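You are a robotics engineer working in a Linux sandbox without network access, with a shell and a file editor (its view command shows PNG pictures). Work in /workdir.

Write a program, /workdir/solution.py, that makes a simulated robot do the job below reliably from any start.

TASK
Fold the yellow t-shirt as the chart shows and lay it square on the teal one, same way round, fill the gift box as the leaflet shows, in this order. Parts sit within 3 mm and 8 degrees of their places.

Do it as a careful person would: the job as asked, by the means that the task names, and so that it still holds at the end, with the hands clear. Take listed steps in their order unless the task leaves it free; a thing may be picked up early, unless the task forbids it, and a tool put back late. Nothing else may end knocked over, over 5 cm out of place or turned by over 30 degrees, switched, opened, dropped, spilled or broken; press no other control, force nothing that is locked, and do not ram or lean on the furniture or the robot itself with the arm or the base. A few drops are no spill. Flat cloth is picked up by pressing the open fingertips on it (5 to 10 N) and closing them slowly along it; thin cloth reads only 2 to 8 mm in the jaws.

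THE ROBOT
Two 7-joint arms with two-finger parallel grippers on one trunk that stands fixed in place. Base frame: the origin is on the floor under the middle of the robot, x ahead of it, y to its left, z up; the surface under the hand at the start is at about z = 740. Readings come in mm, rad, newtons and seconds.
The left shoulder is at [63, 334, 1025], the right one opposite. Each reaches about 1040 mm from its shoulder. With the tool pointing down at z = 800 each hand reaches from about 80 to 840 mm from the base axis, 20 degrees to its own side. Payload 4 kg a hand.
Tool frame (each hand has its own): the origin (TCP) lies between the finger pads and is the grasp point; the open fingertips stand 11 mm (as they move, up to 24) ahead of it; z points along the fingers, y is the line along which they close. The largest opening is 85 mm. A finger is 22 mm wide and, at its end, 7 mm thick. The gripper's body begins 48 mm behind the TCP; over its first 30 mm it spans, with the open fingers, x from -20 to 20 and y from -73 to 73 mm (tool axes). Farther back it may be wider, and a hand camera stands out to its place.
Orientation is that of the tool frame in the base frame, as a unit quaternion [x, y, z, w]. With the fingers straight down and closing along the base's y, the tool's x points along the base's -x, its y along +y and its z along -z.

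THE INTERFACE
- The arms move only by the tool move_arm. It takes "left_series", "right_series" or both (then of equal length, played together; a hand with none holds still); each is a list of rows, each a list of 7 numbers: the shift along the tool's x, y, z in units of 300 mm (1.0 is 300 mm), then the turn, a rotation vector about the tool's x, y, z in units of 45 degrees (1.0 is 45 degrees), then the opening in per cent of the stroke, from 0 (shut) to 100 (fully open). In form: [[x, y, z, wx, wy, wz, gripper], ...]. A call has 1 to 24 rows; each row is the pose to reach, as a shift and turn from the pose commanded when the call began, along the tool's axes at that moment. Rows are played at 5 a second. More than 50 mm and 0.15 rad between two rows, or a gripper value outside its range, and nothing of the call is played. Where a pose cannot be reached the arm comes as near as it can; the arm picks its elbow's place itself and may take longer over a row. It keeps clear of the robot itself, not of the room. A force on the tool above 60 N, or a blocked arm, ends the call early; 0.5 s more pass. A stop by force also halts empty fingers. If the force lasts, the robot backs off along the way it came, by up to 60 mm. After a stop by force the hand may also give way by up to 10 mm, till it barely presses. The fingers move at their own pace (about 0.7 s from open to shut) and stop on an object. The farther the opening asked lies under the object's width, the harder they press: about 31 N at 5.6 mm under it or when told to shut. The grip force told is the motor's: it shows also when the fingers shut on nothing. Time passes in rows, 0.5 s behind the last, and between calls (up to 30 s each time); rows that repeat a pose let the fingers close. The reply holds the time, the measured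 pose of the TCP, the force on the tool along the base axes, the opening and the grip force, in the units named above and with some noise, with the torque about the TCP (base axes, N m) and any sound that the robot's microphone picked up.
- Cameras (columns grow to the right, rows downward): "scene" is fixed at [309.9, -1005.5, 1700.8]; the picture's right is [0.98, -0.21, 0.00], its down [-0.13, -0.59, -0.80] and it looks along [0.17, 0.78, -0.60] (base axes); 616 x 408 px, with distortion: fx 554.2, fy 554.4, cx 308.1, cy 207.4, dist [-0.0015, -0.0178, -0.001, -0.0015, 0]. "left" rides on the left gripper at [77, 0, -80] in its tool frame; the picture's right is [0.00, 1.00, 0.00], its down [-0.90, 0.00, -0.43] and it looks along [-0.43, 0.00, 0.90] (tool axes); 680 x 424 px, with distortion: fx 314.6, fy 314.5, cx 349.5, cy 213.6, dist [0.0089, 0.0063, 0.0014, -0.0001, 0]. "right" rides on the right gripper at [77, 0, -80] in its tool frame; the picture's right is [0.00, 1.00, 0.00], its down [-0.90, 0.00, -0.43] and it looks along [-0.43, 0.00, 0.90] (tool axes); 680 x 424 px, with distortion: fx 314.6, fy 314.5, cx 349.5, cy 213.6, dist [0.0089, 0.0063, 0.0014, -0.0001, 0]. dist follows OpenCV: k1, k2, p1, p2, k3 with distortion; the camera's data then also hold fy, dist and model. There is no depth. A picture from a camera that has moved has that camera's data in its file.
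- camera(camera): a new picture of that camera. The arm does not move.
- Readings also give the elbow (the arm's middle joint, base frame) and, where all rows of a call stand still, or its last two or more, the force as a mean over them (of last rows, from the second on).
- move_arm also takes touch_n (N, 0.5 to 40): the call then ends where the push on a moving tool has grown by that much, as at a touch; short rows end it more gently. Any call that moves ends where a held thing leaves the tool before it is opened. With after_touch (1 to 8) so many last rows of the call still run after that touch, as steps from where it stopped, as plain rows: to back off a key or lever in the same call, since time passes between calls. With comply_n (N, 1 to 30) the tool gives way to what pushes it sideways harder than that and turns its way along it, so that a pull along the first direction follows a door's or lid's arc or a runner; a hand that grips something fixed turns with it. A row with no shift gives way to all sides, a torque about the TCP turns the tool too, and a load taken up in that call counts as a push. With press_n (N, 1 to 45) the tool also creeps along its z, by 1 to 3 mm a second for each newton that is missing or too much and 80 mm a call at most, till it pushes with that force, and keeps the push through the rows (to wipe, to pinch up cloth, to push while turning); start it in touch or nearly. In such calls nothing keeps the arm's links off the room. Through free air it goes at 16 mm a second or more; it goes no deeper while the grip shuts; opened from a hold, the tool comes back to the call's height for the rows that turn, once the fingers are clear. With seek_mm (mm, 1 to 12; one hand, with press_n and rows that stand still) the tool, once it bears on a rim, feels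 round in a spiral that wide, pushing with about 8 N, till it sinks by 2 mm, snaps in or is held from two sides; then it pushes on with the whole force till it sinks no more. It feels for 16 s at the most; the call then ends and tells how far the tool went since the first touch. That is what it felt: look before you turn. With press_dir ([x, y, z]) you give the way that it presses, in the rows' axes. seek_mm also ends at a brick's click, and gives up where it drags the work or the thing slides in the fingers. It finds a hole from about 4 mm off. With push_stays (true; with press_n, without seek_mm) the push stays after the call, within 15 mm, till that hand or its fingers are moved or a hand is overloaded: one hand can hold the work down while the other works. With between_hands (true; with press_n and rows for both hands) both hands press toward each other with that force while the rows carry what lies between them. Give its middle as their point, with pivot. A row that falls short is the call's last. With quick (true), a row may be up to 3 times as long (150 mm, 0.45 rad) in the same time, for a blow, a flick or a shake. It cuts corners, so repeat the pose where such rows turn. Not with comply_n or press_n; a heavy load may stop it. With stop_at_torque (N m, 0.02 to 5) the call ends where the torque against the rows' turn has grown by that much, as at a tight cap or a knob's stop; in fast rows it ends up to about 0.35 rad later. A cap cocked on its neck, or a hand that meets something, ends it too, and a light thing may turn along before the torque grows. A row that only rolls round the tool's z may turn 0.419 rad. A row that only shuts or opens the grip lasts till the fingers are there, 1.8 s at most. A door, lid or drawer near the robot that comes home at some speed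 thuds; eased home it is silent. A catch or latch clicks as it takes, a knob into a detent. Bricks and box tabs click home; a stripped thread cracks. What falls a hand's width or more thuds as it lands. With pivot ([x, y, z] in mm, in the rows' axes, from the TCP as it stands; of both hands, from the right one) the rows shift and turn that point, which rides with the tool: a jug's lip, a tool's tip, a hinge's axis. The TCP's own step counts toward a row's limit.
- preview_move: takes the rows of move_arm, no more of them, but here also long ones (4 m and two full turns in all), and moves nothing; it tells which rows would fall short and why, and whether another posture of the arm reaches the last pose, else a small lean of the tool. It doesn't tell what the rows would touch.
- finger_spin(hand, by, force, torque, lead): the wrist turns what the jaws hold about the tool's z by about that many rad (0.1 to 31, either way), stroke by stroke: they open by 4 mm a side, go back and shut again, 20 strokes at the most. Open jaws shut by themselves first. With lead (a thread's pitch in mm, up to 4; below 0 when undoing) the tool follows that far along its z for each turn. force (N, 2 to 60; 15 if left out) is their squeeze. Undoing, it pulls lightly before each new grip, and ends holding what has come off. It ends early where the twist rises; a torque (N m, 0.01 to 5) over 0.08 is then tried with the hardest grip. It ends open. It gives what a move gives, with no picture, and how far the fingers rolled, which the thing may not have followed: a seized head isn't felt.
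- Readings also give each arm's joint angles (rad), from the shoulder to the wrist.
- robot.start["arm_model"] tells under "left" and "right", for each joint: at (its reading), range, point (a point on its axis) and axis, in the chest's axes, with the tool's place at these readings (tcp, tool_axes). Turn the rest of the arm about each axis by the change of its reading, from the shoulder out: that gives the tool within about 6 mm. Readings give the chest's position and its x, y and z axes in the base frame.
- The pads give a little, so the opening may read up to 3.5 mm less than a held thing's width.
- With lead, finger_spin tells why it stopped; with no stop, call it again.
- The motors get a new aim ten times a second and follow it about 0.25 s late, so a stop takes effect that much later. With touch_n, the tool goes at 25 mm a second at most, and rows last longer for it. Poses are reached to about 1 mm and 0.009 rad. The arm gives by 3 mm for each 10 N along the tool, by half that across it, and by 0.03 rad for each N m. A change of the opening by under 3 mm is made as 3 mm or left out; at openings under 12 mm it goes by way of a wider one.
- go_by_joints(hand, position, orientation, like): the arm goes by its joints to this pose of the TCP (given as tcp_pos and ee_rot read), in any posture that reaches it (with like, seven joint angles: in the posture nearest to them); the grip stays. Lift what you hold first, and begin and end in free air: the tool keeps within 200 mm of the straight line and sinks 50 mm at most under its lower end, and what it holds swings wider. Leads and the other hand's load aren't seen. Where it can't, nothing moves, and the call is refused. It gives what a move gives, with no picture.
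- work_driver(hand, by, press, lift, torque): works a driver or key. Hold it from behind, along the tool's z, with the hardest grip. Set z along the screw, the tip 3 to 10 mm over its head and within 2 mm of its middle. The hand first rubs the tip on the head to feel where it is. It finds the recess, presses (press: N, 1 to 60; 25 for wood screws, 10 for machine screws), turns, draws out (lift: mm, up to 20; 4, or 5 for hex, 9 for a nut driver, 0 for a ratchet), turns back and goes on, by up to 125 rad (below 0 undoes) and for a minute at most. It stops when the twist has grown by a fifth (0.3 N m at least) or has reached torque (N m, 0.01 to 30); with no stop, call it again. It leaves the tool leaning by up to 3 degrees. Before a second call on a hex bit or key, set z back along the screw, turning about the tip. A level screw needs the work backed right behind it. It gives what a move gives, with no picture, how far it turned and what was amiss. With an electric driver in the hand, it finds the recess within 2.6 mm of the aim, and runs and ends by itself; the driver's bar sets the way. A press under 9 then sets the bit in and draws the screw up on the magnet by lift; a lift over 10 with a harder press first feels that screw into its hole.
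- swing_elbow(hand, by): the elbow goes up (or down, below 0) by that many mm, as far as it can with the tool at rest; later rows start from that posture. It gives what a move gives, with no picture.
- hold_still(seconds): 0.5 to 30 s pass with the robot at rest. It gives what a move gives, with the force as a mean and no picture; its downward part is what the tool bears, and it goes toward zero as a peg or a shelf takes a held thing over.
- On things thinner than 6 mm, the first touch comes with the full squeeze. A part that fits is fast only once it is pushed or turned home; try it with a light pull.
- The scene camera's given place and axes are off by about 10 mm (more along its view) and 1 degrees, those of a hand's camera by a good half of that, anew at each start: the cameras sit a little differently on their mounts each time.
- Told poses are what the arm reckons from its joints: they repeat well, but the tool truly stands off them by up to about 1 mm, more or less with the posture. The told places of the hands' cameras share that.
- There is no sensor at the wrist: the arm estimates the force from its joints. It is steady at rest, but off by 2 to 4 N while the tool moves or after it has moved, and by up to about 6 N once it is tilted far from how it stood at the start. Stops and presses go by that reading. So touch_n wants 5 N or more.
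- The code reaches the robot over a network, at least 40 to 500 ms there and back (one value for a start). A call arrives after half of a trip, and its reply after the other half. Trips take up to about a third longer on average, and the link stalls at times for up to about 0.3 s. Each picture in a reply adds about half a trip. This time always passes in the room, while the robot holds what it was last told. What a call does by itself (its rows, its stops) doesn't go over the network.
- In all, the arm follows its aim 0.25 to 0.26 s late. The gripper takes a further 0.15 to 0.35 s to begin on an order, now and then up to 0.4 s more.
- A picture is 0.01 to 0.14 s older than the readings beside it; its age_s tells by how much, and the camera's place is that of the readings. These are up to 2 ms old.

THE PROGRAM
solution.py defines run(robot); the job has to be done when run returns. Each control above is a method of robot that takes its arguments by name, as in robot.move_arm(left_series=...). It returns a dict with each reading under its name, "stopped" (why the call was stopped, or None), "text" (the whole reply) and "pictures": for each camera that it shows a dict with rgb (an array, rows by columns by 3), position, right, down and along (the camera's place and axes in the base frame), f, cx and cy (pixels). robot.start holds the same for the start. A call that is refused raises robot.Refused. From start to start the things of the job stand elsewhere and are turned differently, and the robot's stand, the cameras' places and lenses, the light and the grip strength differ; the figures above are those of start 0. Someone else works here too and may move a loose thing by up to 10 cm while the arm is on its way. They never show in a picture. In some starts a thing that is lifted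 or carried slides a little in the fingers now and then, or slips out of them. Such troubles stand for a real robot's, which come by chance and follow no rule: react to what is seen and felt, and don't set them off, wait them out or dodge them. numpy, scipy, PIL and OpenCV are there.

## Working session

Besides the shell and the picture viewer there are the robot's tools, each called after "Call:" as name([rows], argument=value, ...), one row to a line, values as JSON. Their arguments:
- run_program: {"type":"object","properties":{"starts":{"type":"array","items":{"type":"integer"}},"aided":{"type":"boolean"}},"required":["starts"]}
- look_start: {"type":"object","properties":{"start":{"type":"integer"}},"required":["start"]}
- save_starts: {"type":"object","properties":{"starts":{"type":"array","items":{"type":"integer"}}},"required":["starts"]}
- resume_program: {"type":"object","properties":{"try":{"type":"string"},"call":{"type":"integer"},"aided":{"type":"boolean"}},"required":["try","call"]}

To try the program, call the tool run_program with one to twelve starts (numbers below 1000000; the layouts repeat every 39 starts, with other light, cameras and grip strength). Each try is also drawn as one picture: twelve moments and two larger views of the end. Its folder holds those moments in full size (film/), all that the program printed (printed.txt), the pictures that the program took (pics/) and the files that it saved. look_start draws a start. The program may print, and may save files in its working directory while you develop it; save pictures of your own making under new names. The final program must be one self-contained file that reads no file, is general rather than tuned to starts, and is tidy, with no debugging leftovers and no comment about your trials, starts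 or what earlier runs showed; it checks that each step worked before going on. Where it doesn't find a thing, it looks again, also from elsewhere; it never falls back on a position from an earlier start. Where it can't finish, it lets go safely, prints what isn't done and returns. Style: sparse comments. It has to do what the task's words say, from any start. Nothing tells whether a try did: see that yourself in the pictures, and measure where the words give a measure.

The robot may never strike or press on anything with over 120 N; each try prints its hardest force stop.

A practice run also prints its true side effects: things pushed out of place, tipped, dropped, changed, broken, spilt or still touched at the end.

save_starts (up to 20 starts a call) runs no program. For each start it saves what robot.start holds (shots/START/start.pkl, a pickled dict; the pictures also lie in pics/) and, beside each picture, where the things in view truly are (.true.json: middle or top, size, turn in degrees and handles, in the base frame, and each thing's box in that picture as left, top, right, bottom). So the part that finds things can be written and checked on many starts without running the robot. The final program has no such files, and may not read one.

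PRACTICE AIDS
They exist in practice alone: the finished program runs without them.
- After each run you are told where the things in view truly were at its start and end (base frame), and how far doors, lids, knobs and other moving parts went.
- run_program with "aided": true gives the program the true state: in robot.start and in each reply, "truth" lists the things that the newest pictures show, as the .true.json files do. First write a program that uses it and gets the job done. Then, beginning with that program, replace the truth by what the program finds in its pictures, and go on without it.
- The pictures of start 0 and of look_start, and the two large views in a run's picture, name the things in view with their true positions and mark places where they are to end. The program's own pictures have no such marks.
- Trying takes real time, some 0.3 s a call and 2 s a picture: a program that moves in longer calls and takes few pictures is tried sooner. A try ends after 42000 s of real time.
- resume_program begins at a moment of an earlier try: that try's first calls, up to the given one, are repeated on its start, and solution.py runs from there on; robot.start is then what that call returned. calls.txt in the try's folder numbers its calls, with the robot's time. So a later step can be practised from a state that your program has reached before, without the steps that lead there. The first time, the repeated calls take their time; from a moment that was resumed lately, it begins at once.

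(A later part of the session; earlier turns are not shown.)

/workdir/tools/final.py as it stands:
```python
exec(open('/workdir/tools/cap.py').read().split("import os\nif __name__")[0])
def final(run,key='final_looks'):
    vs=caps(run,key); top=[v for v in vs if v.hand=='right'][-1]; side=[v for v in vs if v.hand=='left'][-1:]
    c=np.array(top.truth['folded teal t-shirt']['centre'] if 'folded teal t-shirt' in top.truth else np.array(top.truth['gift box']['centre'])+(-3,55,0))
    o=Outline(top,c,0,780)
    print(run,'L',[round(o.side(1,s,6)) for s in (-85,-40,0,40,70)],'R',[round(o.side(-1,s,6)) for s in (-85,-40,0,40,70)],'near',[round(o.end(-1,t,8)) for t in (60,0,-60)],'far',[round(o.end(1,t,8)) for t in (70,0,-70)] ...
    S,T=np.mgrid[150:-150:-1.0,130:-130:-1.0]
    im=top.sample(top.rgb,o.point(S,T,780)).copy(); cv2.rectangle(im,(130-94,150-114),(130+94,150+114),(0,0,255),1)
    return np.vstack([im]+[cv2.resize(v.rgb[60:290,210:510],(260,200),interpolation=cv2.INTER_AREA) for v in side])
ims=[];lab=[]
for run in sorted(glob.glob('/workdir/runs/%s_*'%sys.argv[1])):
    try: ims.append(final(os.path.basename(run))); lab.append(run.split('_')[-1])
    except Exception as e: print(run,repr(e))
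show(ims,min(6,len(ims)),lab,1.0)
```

View /workdir/view/a.png

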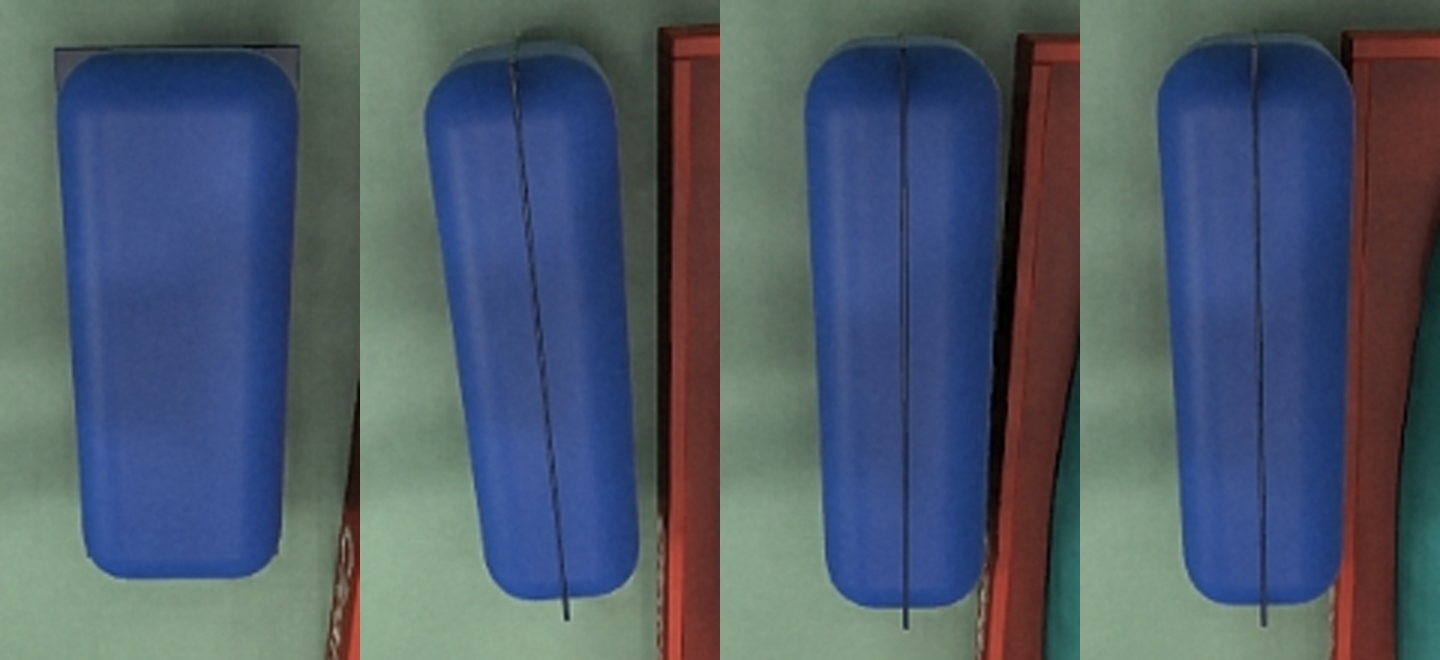

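```bash
cd /workdir && cat fin/6_*.py fin/7_*.py
```

```text
# Seeing the shirt. In its own frame s runs from the collar to the hem, with the origin half way.

HALF_LENGTH, HALF_WIDTH, CUFF = 220, 155, 56


class Outline(Frame):
    """The yellow shirt's silhouette in a frame on the table."""
    SPAN = 400

    def __init__(self, view, origin, yaw, z=TABLE + 4):
        super().__init__(origin, yaw)
        self.view = view
        self.grid = self.point(*np.mgrid[-self.SPAN:self.SPAN, -self.SPAN:self.SPAN], z)
        self.yellow = view.sample(view.colour(*YELLOW), self.grid) > 0.7
        contours = cv2.findContours(morph(self.yellow, cv2.MORPH_OPEN, 5), cv2.RETR_EXTERNAL, cv2.CHAIN_APPROX_NONE)[0]
        contour = max(contours, key=cv2.contourArea, default=None)
        if contour is None or cv2.contourArea(contour) < 12000:
            raise Fault("the yellow shirt was not found")
        self.mask = cv2.drawContours(np.zeros(self.yellow.shape, np.uint8), [contour], -1, 1, -1)
        self.edge = contour[:, 0, ::-1].astype(float) - self.SPAN
        self.middle = self.point(*(np.argwhere(self.mask).mean(0) - self.SPAN), TABLE)

    def covers(self, points):
        s, t = np.moveaxis(np.rint(points).astype(int).clip(-self.SPAN, self.SPAN - 1) + self.SPAN, -1, 0)
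        return self.mask[s, t]

    def border(self, axis, sign, low, high):
        """The outermost points along one axis, for each millimetre of the other one from low to high."""
        edge = self.edge[(self.edge[:, 1 - axis] >= low) & (self.edge[:, 1 - axis] <= high)]
        if not len(edge):
            raise Fault("the shirt does not lie as expected")
        places = np.unique(edge[:, 1 - axis])
        return places, np.array([sign * (sign * edge[edge[:, 1 - axis] == place, axis]).max() for place in places])

    def side(self, sign, s, half=12):
        return float(np.median(self.border(1, sign, s - half, s + half)[1]))

    def end(self, sign, t=0, half=50):
        return float(np.median(self.border(0, sign, t - half, t + half)[1]))

    def print_area(self):
        """How much of the dark print shows, in square millimetres."""
        return int(morph(morph(self.mask, cv2.MORPH_ERODE, 9) & ~self.yellow, cv2.MORPH_OPEN, 5).sum())

    def change(self, view, p):
        """The share of the place round p that looks different in a later view."""
        near = p + np.stack(np.mgrid[-34:35:2, -34:35:2, 2:3], -1)[:, :, 0]
        cloth, bare = (view.sample(image, near) > 0.5 for image in (view.colour(*YELLOW), view.table()))
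        return float(np.where(self.covers(self.local(near)), bare & ~cloth, cloth).mean())

    def flat(self):
        """Whether the shirt, seen in its own frame, is spread out from hem to collar with both sleeves out."""
        return (self.mask.sum() > 128000 and self.edge[:, 0].min() < 22 - HALF_LENGTH
                and all(k * self.side(k, -120, 30) > HALF_WIDTH + 20 for k in (1, -1)))

    def cuffs(self):
        """Places on the outline, their inward bearings and how unlike the square end of a sleeve each is."""
        a, d = np.mgrid[-38:39:2, -10:15:2]
        inside, beside = (np.abs(a) < CUFF / 2 - 3) & (d > 1), (np.abs(a) > CUFF / 2 + 3) & (d > 1)
        corners = inside & (np.abs(a) > CUFF / 2 - 10) & (d < 9)
        edge, found = uniform_filter1d(self.edge, 13, 0, mode="wrap"), []
        for p, chord in list(zip(edge, np.roll(edge, -14, 0) - np.roll(edge, 14, 0)))[::2]:
            inward = bearing(chord) + 90
            cloth = self.covers(p + a[..., None] * heading(inward - 90)[:2] + d[..., None] * heading(inward)[:2])
            misfit = 2 - cloth[inside].mean() - cloth[corners].mean() + cloth[beside].mean() + cloth[d < -1].mean()
            found.append((misfit, self.point(*p, TABLE), self.yaw + inward))
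        return sorted(found, key=lambda cuff: cuff[0])

    def body(self):
        """The outline in the shirt's own frame if its hem lies spread out on the far side, else None."""
        d, t = np.mgrid[-18:130:4, -200:201:4]

        def fit(yaw):
            frame = Frame((0, 0), yaw)
            s, across = frame.local(np.c_[self.edge, 0 * self.edge[:, 0]]).T
            sides = across[np.abs(s - s.max() + 75) < 50]
            frame = Frame(frame.point(s.max() - 3 - HALF_LENGTH, (sides.min() + sides.max()) / 2, 0), yaw)
            cloth = self.covers(frame.point(HALF_LENGTH - d, t, 0)[..., :2])
            return np.mean(cloth != ((d > 0) & (np.abs(t) < HALF_WIDTH))), frame

        misfit, frame = min(map(fit, range(-40, 41, 2)), key=lambda found: found[0])
        if misfit < 0.07:
            return Outline(self.view, self.point(*frame.origin), self.yaw + frame.yaw).squared().squared()
        return None

    def squared(self):
        hem = self.end(1, half=80)
        axis = np.mean([np.polyfit(*self.border(1, k, hem - 220, hem - 40), 1) for k in (1, -1)], 0)
        origin = self.point(hem - HALF_LENGTH, np.polyval(axis, hem - HALF_LENGTH), 0)
        return Outline(self.view, origin, wrap(self.yaw + math.degrees(math.atan(axis[0]))))


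# Handling cloth

CLOTH = TABLE + 2.5
Grip = namedtuple("Grip", "p rot slide")
Plan = namedtuple("Plan", "cost grip path")


def overlook(bench, target, z=1370, yaw=0, level=TABLE + 4):
    """The shirt's outline as the left hand sees it from this height."""
    eye = vec(np.clip(target[0] - 20, 400, 560 + 0.6 * (1370 - z)), np.clip(target[1], 60, 560), z)
    aside = vec(bench.front + 220, min(eye[1], bench.line) - 400, 1040), down(40)
    bench.arms.travel({"left": (*gaze(eye, at(target, TABLE)), 100), "right": (*aside, 100)})
    return Outline(bench.arms.look("left"), target, yaw, level)


def stances(hand, points, closing):
    """Orientations with a level closing line in which the hand reaches the points, each with a cost."""
    out = outward(hand, np.mean(points, 0))
    for skew in range(-165, 181, 15):
        yaw = closing + 90 + skew
        if abs(wrap(yaw - out)) <= 115:
            leans = [lean for lean in range(-24, 65, 4) if all(reaches(hand, *tips(p, down(yaw, lean))) for p in points)]
            for lean in leans:
                if (lean - min(leans, key=abs)) % 12 == 0:
                    yield abs(wrap(skew, 180)) + 0.4 * abs(lean) + 2 * max(lean - 48, 0) + 0.1 * abs(wrap(yaw - out)), down(yaw, lean)


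def choose(arms, options):
    """The cheapest plans, one for each hand, that are in reach and keep the arms apart."""
    def way(hand, plan):
        p, rot, _ = plan.grip
        return between(hand, arms.pose[hand], tips(p + 45 * UP, rot), 8) + [tips(p, rot)] + plan.path[1::2]

    ranked = {hand: [(plan, way(hand, plan)) for plan in sorted(plans, key=lambda plan: plan.cost)[:24]] for hand, plans in options.items()}
    previews = 0
    for chosen in sorted(itertools.product(*ranked.values()), key=lambda chosen: sum(plan.cost for plan, _ in chosen)):
        plans, ways = (dict(zip(options, column)) for column in zip(*chosen))
        if all(gap(*poses) > 35 for poses in zip(*(ways.get(hand, itertools.repeat(arms.pose[hand])) for hand in HANDS))):
            if arms.possible({hand: [(*pose, 40) for pose in poses] for hand, poses in ways.items()}):
                return plans
            previews += 1
            if previews == 25:
                break
    raise Fault("the shirt cannot be reached where it lies")


def closing_line(rot, inward):
    line = unit(at(rot.apply([0, 1, 0]), 0))
    return line if line @ inward > 0 else -line


def corner_grip(shirt, k, rot, z=CLOTH):
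    """A grip on a far corner, with the outer finger just off the cloth."""
    side = shirt.side(k, shirt.end(1) - 30)
    tip = shirt.point(shirt.end(1, side - 25 * k, 12), side, z)
    back, across = -shirt.along, -k * shirt.left
    line = closing_line(rot, back + across)
    return Grip(tip + sum(max(28 * line @ way, 14 - 5 * line @ way) * way for way in (back, across)) - 15 * line, rot, 15 * line)


def fingertips(arms, hand):
    p, rot = arms.pose[hand]
    return p - tips(np.zeros(3), rot)[0]


def has_cloth(arms, hand):
    return arms.opening[hand] == 0 and arms.width(hand) > 0.7


def check_hold(arms, hands, fault=Fault):
    if not all(has_cloth(arms, hand) for hand in hands):
        raise fault("the shirt is not in the fingers")


def weak(arms, hands, force):
    return [hand for hand in hands if arms.state[hand + "_grasp_force"] < force]


def squeeze(arms, hands):
    if weak(arms, hands, 12):
        arms.play({hand: [(*arms.pose[hand], opening) for opening in (4, 0)] for hand in weak(arms, hands, 12)})


def nip(arms, grips, opening):
    """Sets the open fingertips on the cloth, and shuts them while the hands slide."""
    arms.go({hand: tips(grip.p, grip.rot) for hand, grip in grips.items()}, step=20)
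    if any(grip.slide.any() for grip in grips.values()):
        arms.play({hand: [(*tips(grip.p + grip.slide * k / 3, grip.rot), opening * max(2 - k, 0) / 3) for k in range(4)]
                   for hand, grip in grips.items()})
    else:
        arms.grip(grips, 0)
    arms.shift(grips, 6 * UP)
    squeeze(arms, grips)


def pinch(arms, shirt, plans, opening=40, force=9):
    """Takes the planned grips. A hand that gets no hold of this force takes its grip again a little deeper."""
    grips = {hand: plan.grip for hand, plan in plans.items()}
    arms.go({hand: (*tips(grip.p + 45 * UP, grip.rot), opening) for hand, grip in grips.items()})
    if max(shirt.change(arms.look(hand), grip.p) for hand, grip in grips.items()) > 0.3:
        raise Missed("the shirt is not where it was seen")
    nip(arms, grips, opening)
    again = {hand: grip._replace(p=grip.p + 4 * unit(shirt.middle - grip.p) - UP) for hand, grip in grips.items()
             if weak(arms, [hand], force) or not has_cloth(arms, hand)}
    if again:
        arms.grip(again, opening)
        arms.go({hand: tips(grip.p + 25 * UP, grip.rot) for hand, grip in again.items()})
        nip(arms, again, opening)
    check_hold(arms, grips, Missed)


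def splayed(hand, rot, angle):
    """Leans the wrist away from the other hand."""
    return Rot.from_euler("x", -angle * SIDE[hand], degrees=True) * rot


def carrying(x, y, z, half, yaws):
    """Poses with the fingertips at x and z, either side of y."""
    places = {hand: vec(x, y + SIDE[hand] * half, z) for hand in yaws}
    rots = {hand: splayed(hand, easy(hand, p + 24 * UP, yaws[hand]), 6) for hand, p in places.items()}
    return {hand: (p - rots[hand].apply(24 * UP), rots[hand]) for hand, p in places.items()}


def carry(arms, goals, **options):
    arms.go(goals, **options)
    check_hold(arms, [hand for hand in goals if arms.opening[hand] == 0])


def leave(arms, hands, sweep, opening=40):
    """Lets go and sweeps the open fingers over the edge, which lays it flat."""
    arms.grip(hands, opening)
    arms.go({hand: eased(hand, arms.pose[hand].p + sweep, arms.pose[hand].rot) for hand in hands}, step=20)
    arms.rise(max(arms.pose[hand].p[2] for hand in hands) + 70)


def put_down(bench):
    """Frees both hands. What they hold in the air, one of them draws out over the table first."""
    arms = bench.arms
    hand, other = sorted(HANDS, key=lambda hand: not has_cloth(arms, hand))
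    aloft = has_cloth(arms, hand) and arms.pose[hand].p[2] > TABLE + 110
    arms.grip([other] if aloft else HANDS, 45)
    arms.rise(TRAVEL)
    if aloft:
        arms.travel({other: park(other)})
        for x, z in ((380, 1200), (170, TABLE + 50)):
            p = vec(bench.front + x, bench.line - 70, z)
            arms.move(hand, p, easy(hand, p, outward(hand, p)))
        leave(arms, [hand], np.zeros(3))


# Spreading the shirt out

HANG, VIEWS = vec(590, 300, 1120), (55, 82, 110)


def side_view(angle):
    """A level view of the hanging shirt's lower end. The hand lies on its side, which keeps the arm high."""
    rot = down(angle - 100, 52, angle - 10)
    return HANG - 230 * heading(angle) + 30 * UP - rot.apply(CAMERA_AT), rot


def hang_by_cuff(arms, shirt, p, inward):
    p = at(p + 6 * heading(inward), CLOTH)
    plans = choose(arms, {"left": [Plan(cost, Grip(p, rot, np.zeros(3)), []) for cost, rot in stances("left", [p], inward + 90)]})
    pinch(arms, shirt, plans)
    yaw = posture("left", *arms.pose["left"])[0]
    carry(arms, {"left": (at(p, 1000), easy("left", at(p, 1000), yaw))})
    carry(arms, {"left": (HANG + vec(-35, 0, 430), down(-10, 75, 0)), "right": side_view(VIEWS[0])}, wait=12)


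def lowest_tip(arms):
    """Of the tips that hang lowest, the one on the right hand's side. It is carved out of three silhouettes."""
    cells = HANG + np.stack(np.mgrid[-90:91:3, -90:91:3, -90:120:3], -1).reshape(61, -1, 3)
    cloth = np.ones(cells.shape[:2], bool)
    for angle in VIEWS:
        arms.move("right", *side_view(angle), wait=1)
        view = arms.look("right")
        silhouettes = blobs(morph(view.colour(*YELLOW) > 0.5, cv2.MORPH_CLOSE, 5), 400)
        cloth &= view.sample(np.sum(silhouettes + [0 * view.grey], 0, np.float32), cells) > 0.5
    if cloth.sum() < 30:
        raise Fault("the lower end of the hanging shirt was not seen")
    rank = cells[cloth] @ vec(0, 0.4, 1)
    return cells[cloth][rank < np.sort(rank)[3] + 9].mean(0)


def catch_other_cuff(arms):
    for _ in range(3):
        tip = lowest_tip(arms)
        before = tip - vec(0, 110, -15)
        arms.move("right", before, down(90, 80), 55)
        arms.move("right", tip + vec(0, 12, 6), step=35, wait=1)
        arms.grip(["right"], 0)
        if has_cloth(arms, "right"):
            return squeeze(arms, HANDS)
        arms.move("right", before, opening=100)
        arms.move("right", *side_view(VIEWS[-1]))
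    raise Fault("the second cuff could not be caught")


def lay_by_cuffs(bench):
    arms, yaws = bench.arms, {"left": -90, "right": 90}
    carry(arms, {"left": (vec(600, bench.line + 150, 1300), down(-90, 30, -20)), "right": (vec(600, bench.line - 150, 1130), down(90, 45, 70))})
    for x, z, wait in ((520, 1076, 2), (490, 996, 0), (220, 806, 0), (120, 766, 0)):
        carry(arms, carrying(bench.front + x, bench.line, z, 200, yaws), step=40, wait=wait)
    leave(arms, HANDS, np.zeros(3), 50)


def lay_by_hem(bench, body):
    arms = bench.arms
    plans = choose(arms, {hand: [Plan(cost, corner_grip(body, k, rot), [])
                                 for cost, rot in stances(hand, [corner_grip(body, k, down(0)).p], body.yaw + 30 * k)]
                          for hand, k in SIDE.items()})
    pinch(arms, body, plans)
    half = np.linalg.norm(fingertips(arms, "left") - fingertips(arms, "right")) / 2 + 1
    yaws = {hand: posture(hand, *arms.pose[hand])[0] - body.yaw for hand in HANDS}
    for x, z, wait in ((290, 980, 0), (35, 1185, 4), (np.clip(725 - bench.front, 450, 500), 762, 0)):
        carry(arms, carrying(bench.front + x, bench.line, z, half, yaws), step=40, wait=wait)
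    leave(arms, HANDS, vec(35, 0, -8))
```

```bash
cd /workdir && cat fin/8_*.py fin/9_*.py; cat mk.sh src/devfull.py; cat src/devlog.py
```

```text
# Folding

TEAL_SIZE = (229, 189)


def arc(grip, end, rot, n, rise):
    """Poses along the arc that turns the gripped edge over, flattened by rise so that the crease stays down."""
    start, turn = grip.p + grip.slide, (rot * grip.rot.inv()).as_rotvec()
    way, height = at(end - start, 0), end[2] - start[2]
    size = (way @ way + height ** 2) / (2 * np.linalg.norm(way))
    poses = []
    for f in np.arange(1, n + 1) / n:
        angle = f * (math.pi - math.asin(height / size))
        z = max(size * math.sin(angle) * (1 - (1 - rise) * math.sin(math.pi * f)), 6)
        poses.append(tips(start + unit(way) * size * (1 - math.cos(angle)) + z * UP, Rot.from_rotvec(f * turn) * grip.rot))
    return poses


def follow(arms, plans):
    arms.play({hand: [(*pose, 0) for pose in plan.path] for hand, plan in plans.items()})
    check_hold(arms, plans)


def crease(view, shirt, k, low, high):
    """How far out from the middle the crease on one side lies, or None where it is hidden."""
    s, t = np.mgrid[low:high:2, 40:160]
    grid = shirt.point(s, k * t, TABLE + 10)
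    yellow, bare = (view.sample(image, grid) > 0.5 for image in (view.colour(*YELLOW), view.table()))
    edges = [t[0, last] for row, beyond in zip(yellow, bare) if row.any()
             for last in [np.flatnonzero(row)[-1]] if beyond[last + 3:last + 9].sum() > 3]
    return float(np.median(edges)) if len(edges) > 5 else None


def peel(grip, way, rot, lead):
    """Poses that roll the gripped edge over, keeping low, in step with another edge that has lead millimetres to go."""
    start, turn, length = grip.p + grip.slide, (rot * grip.rot.inv()).as_rotvec(), np.linalg.norm(way)
    poses = []
    for f in np.arange(1, 15) / 14:
        gone = max(length - (1 - f) * max(lead, length), 0)
        z = min(6 + 7 * math.sqrt(gone), 36, 26 + (length - gone) / 3)
        poses.append(tips(start + unit(way) * gone + z * UP, Rot.from_rotvec(f * turn) * grip.rot))
    return poses


def fold_side(bench, shirt, k):
    arms, inward, hem = bench.arms, -k * shirt.left, shirt.end(1)
    aims = {"left": (77, hem - 60, hem - 8), "right": (93, -160, -60)}
    s, t = shirt.border(1, k, -150, -60)
    sleeve = shirt.point(s, uniform_filter1d(t, 15), CLOTH)
    lead = 2 * (np.abs(t).max() - 50 - aims["right"][0])

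    def grip(hand, rot):
        if hand == "left":
            return corner_grip(shirt, k, rot)
        line = closing_line(rot, inward)
        return Grip(sleeve[np.argmin(sleeve @ (line + 2 * inward))] + 14 * unit(line + 2 * inward), rot, 15 * line * (line @ inward))

    def plan(hand, cost, rot):
        taken = grip(hand, rot)
        slack = 20 if hand == "left" else 68 - 30 * (closing_line(rot, inward) @ inward) ** 2
        last = down(posture(hand, taken.p, rot)[0], 38, shirt.yaw + 90) if hand == "right" and k < 0 else rot
        way = max(2 * (abs(shirt.local(taken.p + taken.slide)[1]) - aims[hand][0]) - slack, 40)
        return Plan(cost, taken, peel(taken, way * inward, last, lead))

    ends = {hand: grip(hand, down(shirt.yaw)).p for hand in HANDS}
    plans = choose(arms, {hand: [plan(hand, *stance) for stance in stances(hand, [p, p + 160 * inward + 40 * UP], shirt.yaw + 90)]
                          for hand, p in ends.items()})
    pinch(arms, shirt, plans, force=0)
    follow(arms, plans)
    for _ in range(3):
        seen = {hand: crease(arms.look(hand), shirt, k, *aims[hand][1:]) for hand in HANDS}
        errors = {hand: t - aims[hand][0] for hand, t in seen.items() if t and t > aims[hand][0] + 2}
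        if not errors:
            break
        carry(arms, {hand: (arms.pose[hand].p + inward * min(1.8 * error, 50),) for hand, error in errors.items()}, step=15, wait=1)
    leave(arms, HANDS, 40 * inward - 8 * UP, 30)


def fold_hem(bench, shirt):
    arms, back, middle = bench.arms, -shirt.along, shirt.edge[:, 0].min() + 225

    def plan(hand, cost, rot):
        grip = corner_grip(shirt, SIDE[hand], rot, TABLE + 0.5)
        s, t = shirt.local(grip.p + grip.slide)
        flap = s - middle - 18 - 20 * (closing_line(rot, back) @ shirt.left) ** 2
        return Plan(cost, grip, arc(grip, shirt.point(middle - flap, t + 2 * SIDE[hand], TABLE + 50), splayed(hand, down(posture(hand, grip.p, rot)[0]), 12), 16, 0.75))

    plans = choose(arms, {hand: [plan(hand, *stance) for stance in stances(hand, [corner_grip(shirt, k, down(0)).p], shirt.yaw + 15 * k)]
                          for hand, k in SIDE.items()})
    pinch(arms, shirt, plans, force=0)
    follow(arms, plans)
    leave(arms, HANDS, 45 * back - 6 * UP)


def pile(bench):
    """The frame of the teal shirt, with s toward its collar."""
    return Frame(bench.box.point(-3, 55, 0), bench.box.yaw)


def turn_over(bench, packet, teal):
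    """Lifts the packet by its fold, and lays it face up on the teal shirt from the far edge toward the robot."""
    arms, length = bench.arms, packet.end(1) - packet.edge[:, 0].min()
    for splay in range(14, 33, 3):
        grips = {hand: corner_grip(packet, k, splayed(hand, down(packet.yaw + 90), splay), TABLE + 8) for hand, k in SIDE.items()}
        if all(reaches(hand, *tips(grip.p + 45 * UP, grip.rot)) for hand, grip in grips.items()):
            break
    pinch(arms, packet, choose(arms, {hand: [Plan(0, grip, [])] for hand, grip in grips.items()}), 46)
    middle, held = np.mean([fingertips(arms, hand) for hand in HANDS], 0), dict(arms.pose)

    def bring(p, yaw, **options):
        for pitch in range(0, 80, 2):
            turn = pitched(turned(yaw - packet.yaw), pitch)
            goals = {hand: (p + turn.apply(held[hand].p - middle), turn * held[hand].rot) for hand in HANDS}
            if all(reaches(hand, *goal) for hand, goal in goals.items()):
                break
        carry(arms, goals, **options)

    bring(middle + 130 * UP - 50 * packet.along, packet.yaw, step=35)
    bring(at(middle, TABLE + 330) - 90 * packet.along, packet.yaw, step=35)
    bring(teal.point(-10, 0, TEAL_TOP + length + 70), teal.yaw)
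    bring(teal.point(120, 0, TEAL_TOP + length + 3), teal.yaw, wait=3)
    for f in (0.5, 1):
        bring(teal.point(120 - 203 * f, 0, TEAL_TOP + length + 3 - (length - 27) * f), teal.yaw, step=25)
    leave(arms, HANDS, 6 * UP - 45 * teal.along)


# The job

def find_shirt(bench):
    for y in (0, -250, 200):
        try:
            shirt = overlook(bench, vec(bench.front + 310, bench.line + y, TABLE))
            return shirt if np.abs(shirt.edge).max() < Outline.SPAN - 5 else overlook(bench, shirt.middle)
        except Fault:
            continue
    raise Fault("the yellow shirt was not found")


def take_off_box(bench, shirt):
    """Brings a shirt that lies badly on the teal one back to the table."""
    arms, teal = bench.arms, pile(bench)
    shirt = Outline(shirt.view, teal.origin, teal.yaw, TEAL_TOP + 10)
    places = [p for s in range(-70, 71, 35) for t in (-50, 0, 50) if shirt.covers(vec(s, t)) for p in [shirt.point(s, t, TEAL_TOP + 4)]]
    p = min(places, key=lambda p: np.linalg.norm(p - shirt.middle))
    arms.travel({"left": park("left")})
    pinch(arms, shirt, choose(arms, {"right": [Plan(cost, Grip(p, rot, np.zeros(3)), []) for cost, rot in stances("right", [p], 90)]}), 70)
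    arms.rise(1200)
    put_down(bench)


def spread(bench):
    """Works the shirt till it lies flat and face down with its hem on the far side. Returns its outline."""
    arms, draws = bench.arms, 0
    for _ in range(10):
        try:
            shirt = find_shirt(bench)
            body = shirt.body()
            flat = bool(body) and body.flat()
            if flat and body.print_area() < 600:
                return body
            if body and not flat and draws < 3:
                draws += 1
                lay_by_hem(bench, body)
            elif shirt.covers(shirt.local(pile(bench).point(*np.mgrid[-70:71:35, -50:51:50], 0))).sum() > 2:
                take_off_box(bench, shirt)
            else:
                draws, shirt = 0, shirt if shirt.mask.sum() > 60000 else overlook(bench, shirt.middle, 1080)
                cuffs = [cuff for cuff in shirt.cuffs() if bench.support(cuff[1]) == TABLE and not (flat and body.local(cuff[1])[1] > -HALF_WIDTH)]
                hang_by_cuff(arms, shirt, *(cuffs or shirt.cuffs())[0][1:])
                catch_other_cuff(arms)
                lay_by_cuffs(bench)
        except Fault as fault:
            print("While spreading the shirt:", fault)
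            put_down(bench)
    raise Fault("the shirt could not be spread out")


def persist(bench, step):
    """Does a step, and again if its grip was missed."""
    for _ in range(2):
        try:
            return step()
        except Missed as fault:
            print("While folding the shirt:", fault)
            put_down(bench)
    return step()


def fold_shirt(bench):
    body = spread(bench)

    def seen(s, z, level, *bounds):
        """The outline from over s, if its left edge, its right edge and its length lie within their bounds."""
        shirt = Outline(overlook(bench, body.point(s, 0, 0), z).view, body.origin, body.yaw, TABLE + level)
        measures = shirt.edge[:, 1].max(), -shirt.edge[:, 1].min(), np.ptp(shirt.edge[:, 0])
        if not all(low < measure < high for measure, (low, high) in zip(measures, bounds)):
            raise Fault("the shirt does not lie as it should")
        return shirt

    out, tucked, whole, halved = (170, 300), (50, 135), (390, 490), (185, 280)
    persist(bench, lambda: fold_side(bench, seen(0, 1370, 4, out, out, whole), 1))
    persist(bench, lambda: fold_side(bench, seen(0, 1370, 8, tucked, out, whole), -1))
    persist(bench, lambda: fold_hem(bench, seen(0, 1370, 8, tucked, tucked, whole)))
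    persist(bench, lambda: turn_over(bench, seen(-110, 1150, 14, tucked, tucked, halved), pile(bench)))


def overhang(bench):
    """By how much the folded shirt's edges miss those of the teal one, at the worst."""
    arms, teal = bench.arms, pile(bench)
    arms.travel({"left": park("left"), "right": (*gaze(teal.point(-60, 0, 1130), teal.point(0, 0, TEAL_TOP)), 100)})
    shirt = Outline(arms.look("right"), teal.origin, teal.yaw, TEAL_TOP + 20)
    return float(np.abs(np.r_[shirt.edge.max(0), -shirt.edge.min(0)] - np.tile(TEAL_SIZE, 2) / 2).max())


def run(robot):
    arms, remaining, undone = Arms(robot), list(PARTS), ["the shirt is not folded and on the teal one"]
    try:
        bench = Bench(arms)
        for _ in range(3):
            try:
                clear_table(bench)
                fold_shirt(bench)
                miss = overhang(bench)
                undone = ["the shirt's edges miss the teal one's by %.0f mm" % miss] * (miss > 25)
                break
            except Fault as fault:
                print("While folding the shirt:", fault)
                put_down(bench)
        else:
            raise Fault("the shirt could not be folded")
        fill_box(bench, remaining)
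    except (Fault, robot.Refused) as fault:
        print("Stopped:", fault)
    try:
        arms.unload()
        arms.travel({hand: park(hand) for hand in HANDS})
    except (Fault, robot.Refused) as fault:
        print("While drawing back:", fault)
    undone += ["the %s is not in its pocket" % part.name for part in remaining]
    print("Not done: " + "; ".join(undone) if undone else "Done.")
#!/bin/bash
cd /workdir; cat $(ls fin/[0-9]*.py) src/devlog.py "$@" > solution.py; python3 -c "import solution"; python3 -m pyflakes solution.py 2>/dev/null


def corners():
    t = TRUTH.get('yellow t-shirt')
    return (np.array(t['own_corners'] + [t['neck']]).astype(int), t['top_z'], t['lies_open']) if t else (np.zeros((5, 3)),)
traced('crease', lambda r, *a: (r,))
traced('lowest_tip', lambda r, *a: (r, corners()[0][1:3]))
traced('choose', lambda r, *a: [(h, round(p.cost), round(posture(h, p.grip.p, p.grip.rot)[0]), round(math.degrees(np.linalg.norm(posture(h, p.grip.p, p.grip.rot)[1])))) for h, p in r.items()])
traced('overhang', lambda r, *a: (r,))
traced('seated', lambda r, *a: (r,))
_change = Outline.change
def _ch(self, view, p):
    r = _change(self, view, p); log('    change', r); return r
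Outline.change = _ch
def profile(o):
    try:
        log('   sides', [[round(o.side(k, s)) for k in (1, -1)] for s in (-170, -100, -30, 100, 180) if s < o.end(1)], 'ends', o.edge[:, 0].min(), o.end(1), 'area', int(o.mask.sum()), o.origin, o.yaw, *corners())
    except Fault: log('   sides ?')
def before(name):
    f = globals()[name]
    def wrapped(bench, o, *a):
        log('STEP', name, 'call', CALLS[0]); profile(o); return f(bench, o, *a)
    globals()[name] = wrapped
for _n in ('lay_by_hem', 'fold_side', 'fold_hem', 'turn_over'): before(_n)
_carry = carry
def carry(arms, goals, **o):
    _carry(arms, goals, **o)
    if 'turn_over' in __import__('sys')._getframe(2).f_code.co_name and o.get('wait'):
        arms.robot.camera(camera='scene'); log('   hang', *corners())
def final_looks(arms, c):
    arms.go({'left': gaze(vec(c[0] - 130, c[1] + 330, 1000), at(c, 770), -90) + (100,), 'right': gaze(vec(c[0] - 40, c[1], 1130), at(c, 770)) + (100,)})
    arms.look('left'); arms.look('right'); t = TRUTH.get('yellow t-shirt')
    if t: log('END', c, (np.array(t['corners']) - at(c, 765)).astype(int), t['top_z'], (corners()[0] - at(c, 765)).astype(int))
_overhang = overhang
def overhang(bench):
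    final_looks(bench.arms, pile(bench).origin); return _overhang(bench)
_clear = clear_table
def clear_table(bench):
    pickle.dump(bench.arms.optics, open('optics.pkl', 'wb')); _clear(bench)
    log('front', bench.front, 'end', bench.end, 'line', bench.line, 'box', bench.box.origin, bench.box.yaw)
_run = run
def run(robot):
    _run(Spy(robot))


# ---- development logging ----
import time, pickle, os
T0 = time.time()
SAVED = []
def log(*a):
    with open('log.txt', 'a') as f:
        print(*[np.round(x, 1).tolist() if isinstance(x, np.ndarray) else round(float(x), 2) if isinstance(x, (float, np.floating)) else x for x in a], file=f)
_print = print
def print(*a, **k):
    if 'file' not in k:
        log('PRINT', *a)
        if str(a[0]).startswith(('While spreading', 'While folding')):
            FAULTS.append(1)
            if len(FAULTS) > MAX_FAULTS[0]: raise RuntimeError('dev stop: faults')
    _print(*a, **k)
FAULTS = []; MAX_FAULTS = [2]; MAX_TIME = [4000]
def caller():
    import sys
    f = sys._getframe(2); out = []
    while f and len(out) < 2:
        if f.f_code.co_name not in ('go', 'move', 'shift', 'grip', 'look', 'wrapped', '<listcomp>', '<dictcomp>', 'play', 'picture'): out.append('%s:%d' % (f.f_code.co_name, f.f_lineno))
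        f = f.f_back
    return '<'.join(out)
LAST = {}; CALLS = [0]; TRUTH = {}
class Spy:
    def __init__(self, robot):
        self.robot, self.start, self.Refused = robot, robot.start, robot.Refused
        for t in robot.start.get('truth', []): TRUTH[t['name']] = t
    def __getattr__(self, name):
        def wrapped(**k):
            if time.time() - T0 > MAX_TIME[0]: raise RuntimeError('dev stop: time')
            try:
                r = getattr(self.robot, name)(**k)
            except self.Refused as e:
                log('REFUSED', name, caller(), str(e)[:200]); raise
            CALLS[0] += 1
            LAST.update({x: r[x] for x in r if x.startswith(('left_', 'right_', 'time_s'))})
            for t in r.get('truth', []): TRUTH[t['name']] = t
            if name == 'preview_move':
                log(CALLS[0], 'preview', r['text'][:160].replace('\n', ' ')); return r
            s = '%d t%.0f r%.0f %s %s' % (CALLS[0], LAST.get('time_s', 0), time.time() - T0, name[:4], caller())
            if name == 'camera':
                p = dict(r['pictures'][k['camera']]); p['rgb'] = cv2.imencode('.png', p['rgb'])[1]
                os.makedirs('cap', exist_ok=True)
                pickle.dump((k['camera'], caller(), p, r.get('truth'), dict(LAST)), open('cap/%03d.pkl' % CALLS[0], 'wb'))
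                log(s, k['camera']); return r
            for h in HANDS:
                if h + '_series' in k or k.get('hand') == h:
                    s += ' | %s %s F%s w%.1f g%.0f' % (h[0], np.round(r[h + '_tcp_pos'], 1).tolist(), np.round(r[h + '_contact_force']).astype(int).tolist(), r[h + '_gripper_width'], r[h + '_grasp_force'])
                    s += ' e%.0f' % r[h + '_elbow'][2]
                    if r[h + '_elbow'][2] < 1000: s += ' !!LOW'
            extra = [l for l in r['text'].split('\n') if l and not l.startswith(('left_', 'right_', 'time_s', 'chest', 'left joints', 'right joints'))]
            if r['stopped'] or 'out of reach' in r['text'] or 'seek_mm' in k or 'sound' in r['text']: s += ' !! %s' % ' / '.join(extra)[:400]
            log(s)
            return r
        return wrapped
def traced(name, show):
    f = globals()[name]
    def wrapped(*a, **k):
        r = f(*a, **k); log('   ', name, *show(r, *a)); return r
    globals()[name] = wrapped
def _true(part):
    t = [t for n, t in TRUTH.items() if part.name in n]
    return np.array(t[0]['centre']) if t else np.zeros(3)
traced('find_part', lambda r, v, part, *a: (part.name, r[0] and r[0].p, 'err', r[0] and r[0].p - _true(part), r[0] and standing(r[0]), r[1]))
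traced('fit_box', lambda r, *a: (r[0].origin, r[0].yaw, r[1]))
traced('find_box', lambda r, *a: (r.origin, r.yaw) if r else (None,))
traced('mount_error', lambda r, *a: (np.degrees(r[:3]), r[3:]))
```

```bash
cd /workdir && rm -f view/a.png; python3 tools/final.py 034
```

```text
034_start44 L [89, 95, 101, 105, 107] R [-88, -89, -93, -93, -92] near [-110, -113, -106] far [106, 110, 105] box [-113.  -94.] [126. 109.]
034_start54 L [89, 89, 90, 89, 83] R [-80, -79, -83, -87, -83] near [-123, -125, -118] far [95, 90, 85] box [-125.  -88.] [108.  95.]
034_start61 L [93, 97, 98, 99, 100] R [-93, -93, -97, -94, -87] near [-112, -119, -115] far [111, 109, 107] box [-119. -100.] [123. 100.]
034_start63 L [87, 84, 89, 94, 90] R [-89, -91, -98, -101, -101] near [-110, -116, -110] far [106, 107, 107] box [-116. -101.] [123.  94.]
034_start67 L [87, 85, 86, 86, 78] R [-82, -81, -86, -92, -90] near [-117, -118, -112] far [104, 102, 99] box [-119.  -92.] [112.  87.]
034_start68 L [68, 100, 122, 116, 62] R [-115, -132, -113, -95, -59] near [-96, -158, -123] far [63, 118, 65] box [-159. -139.] [121. 123.]
```

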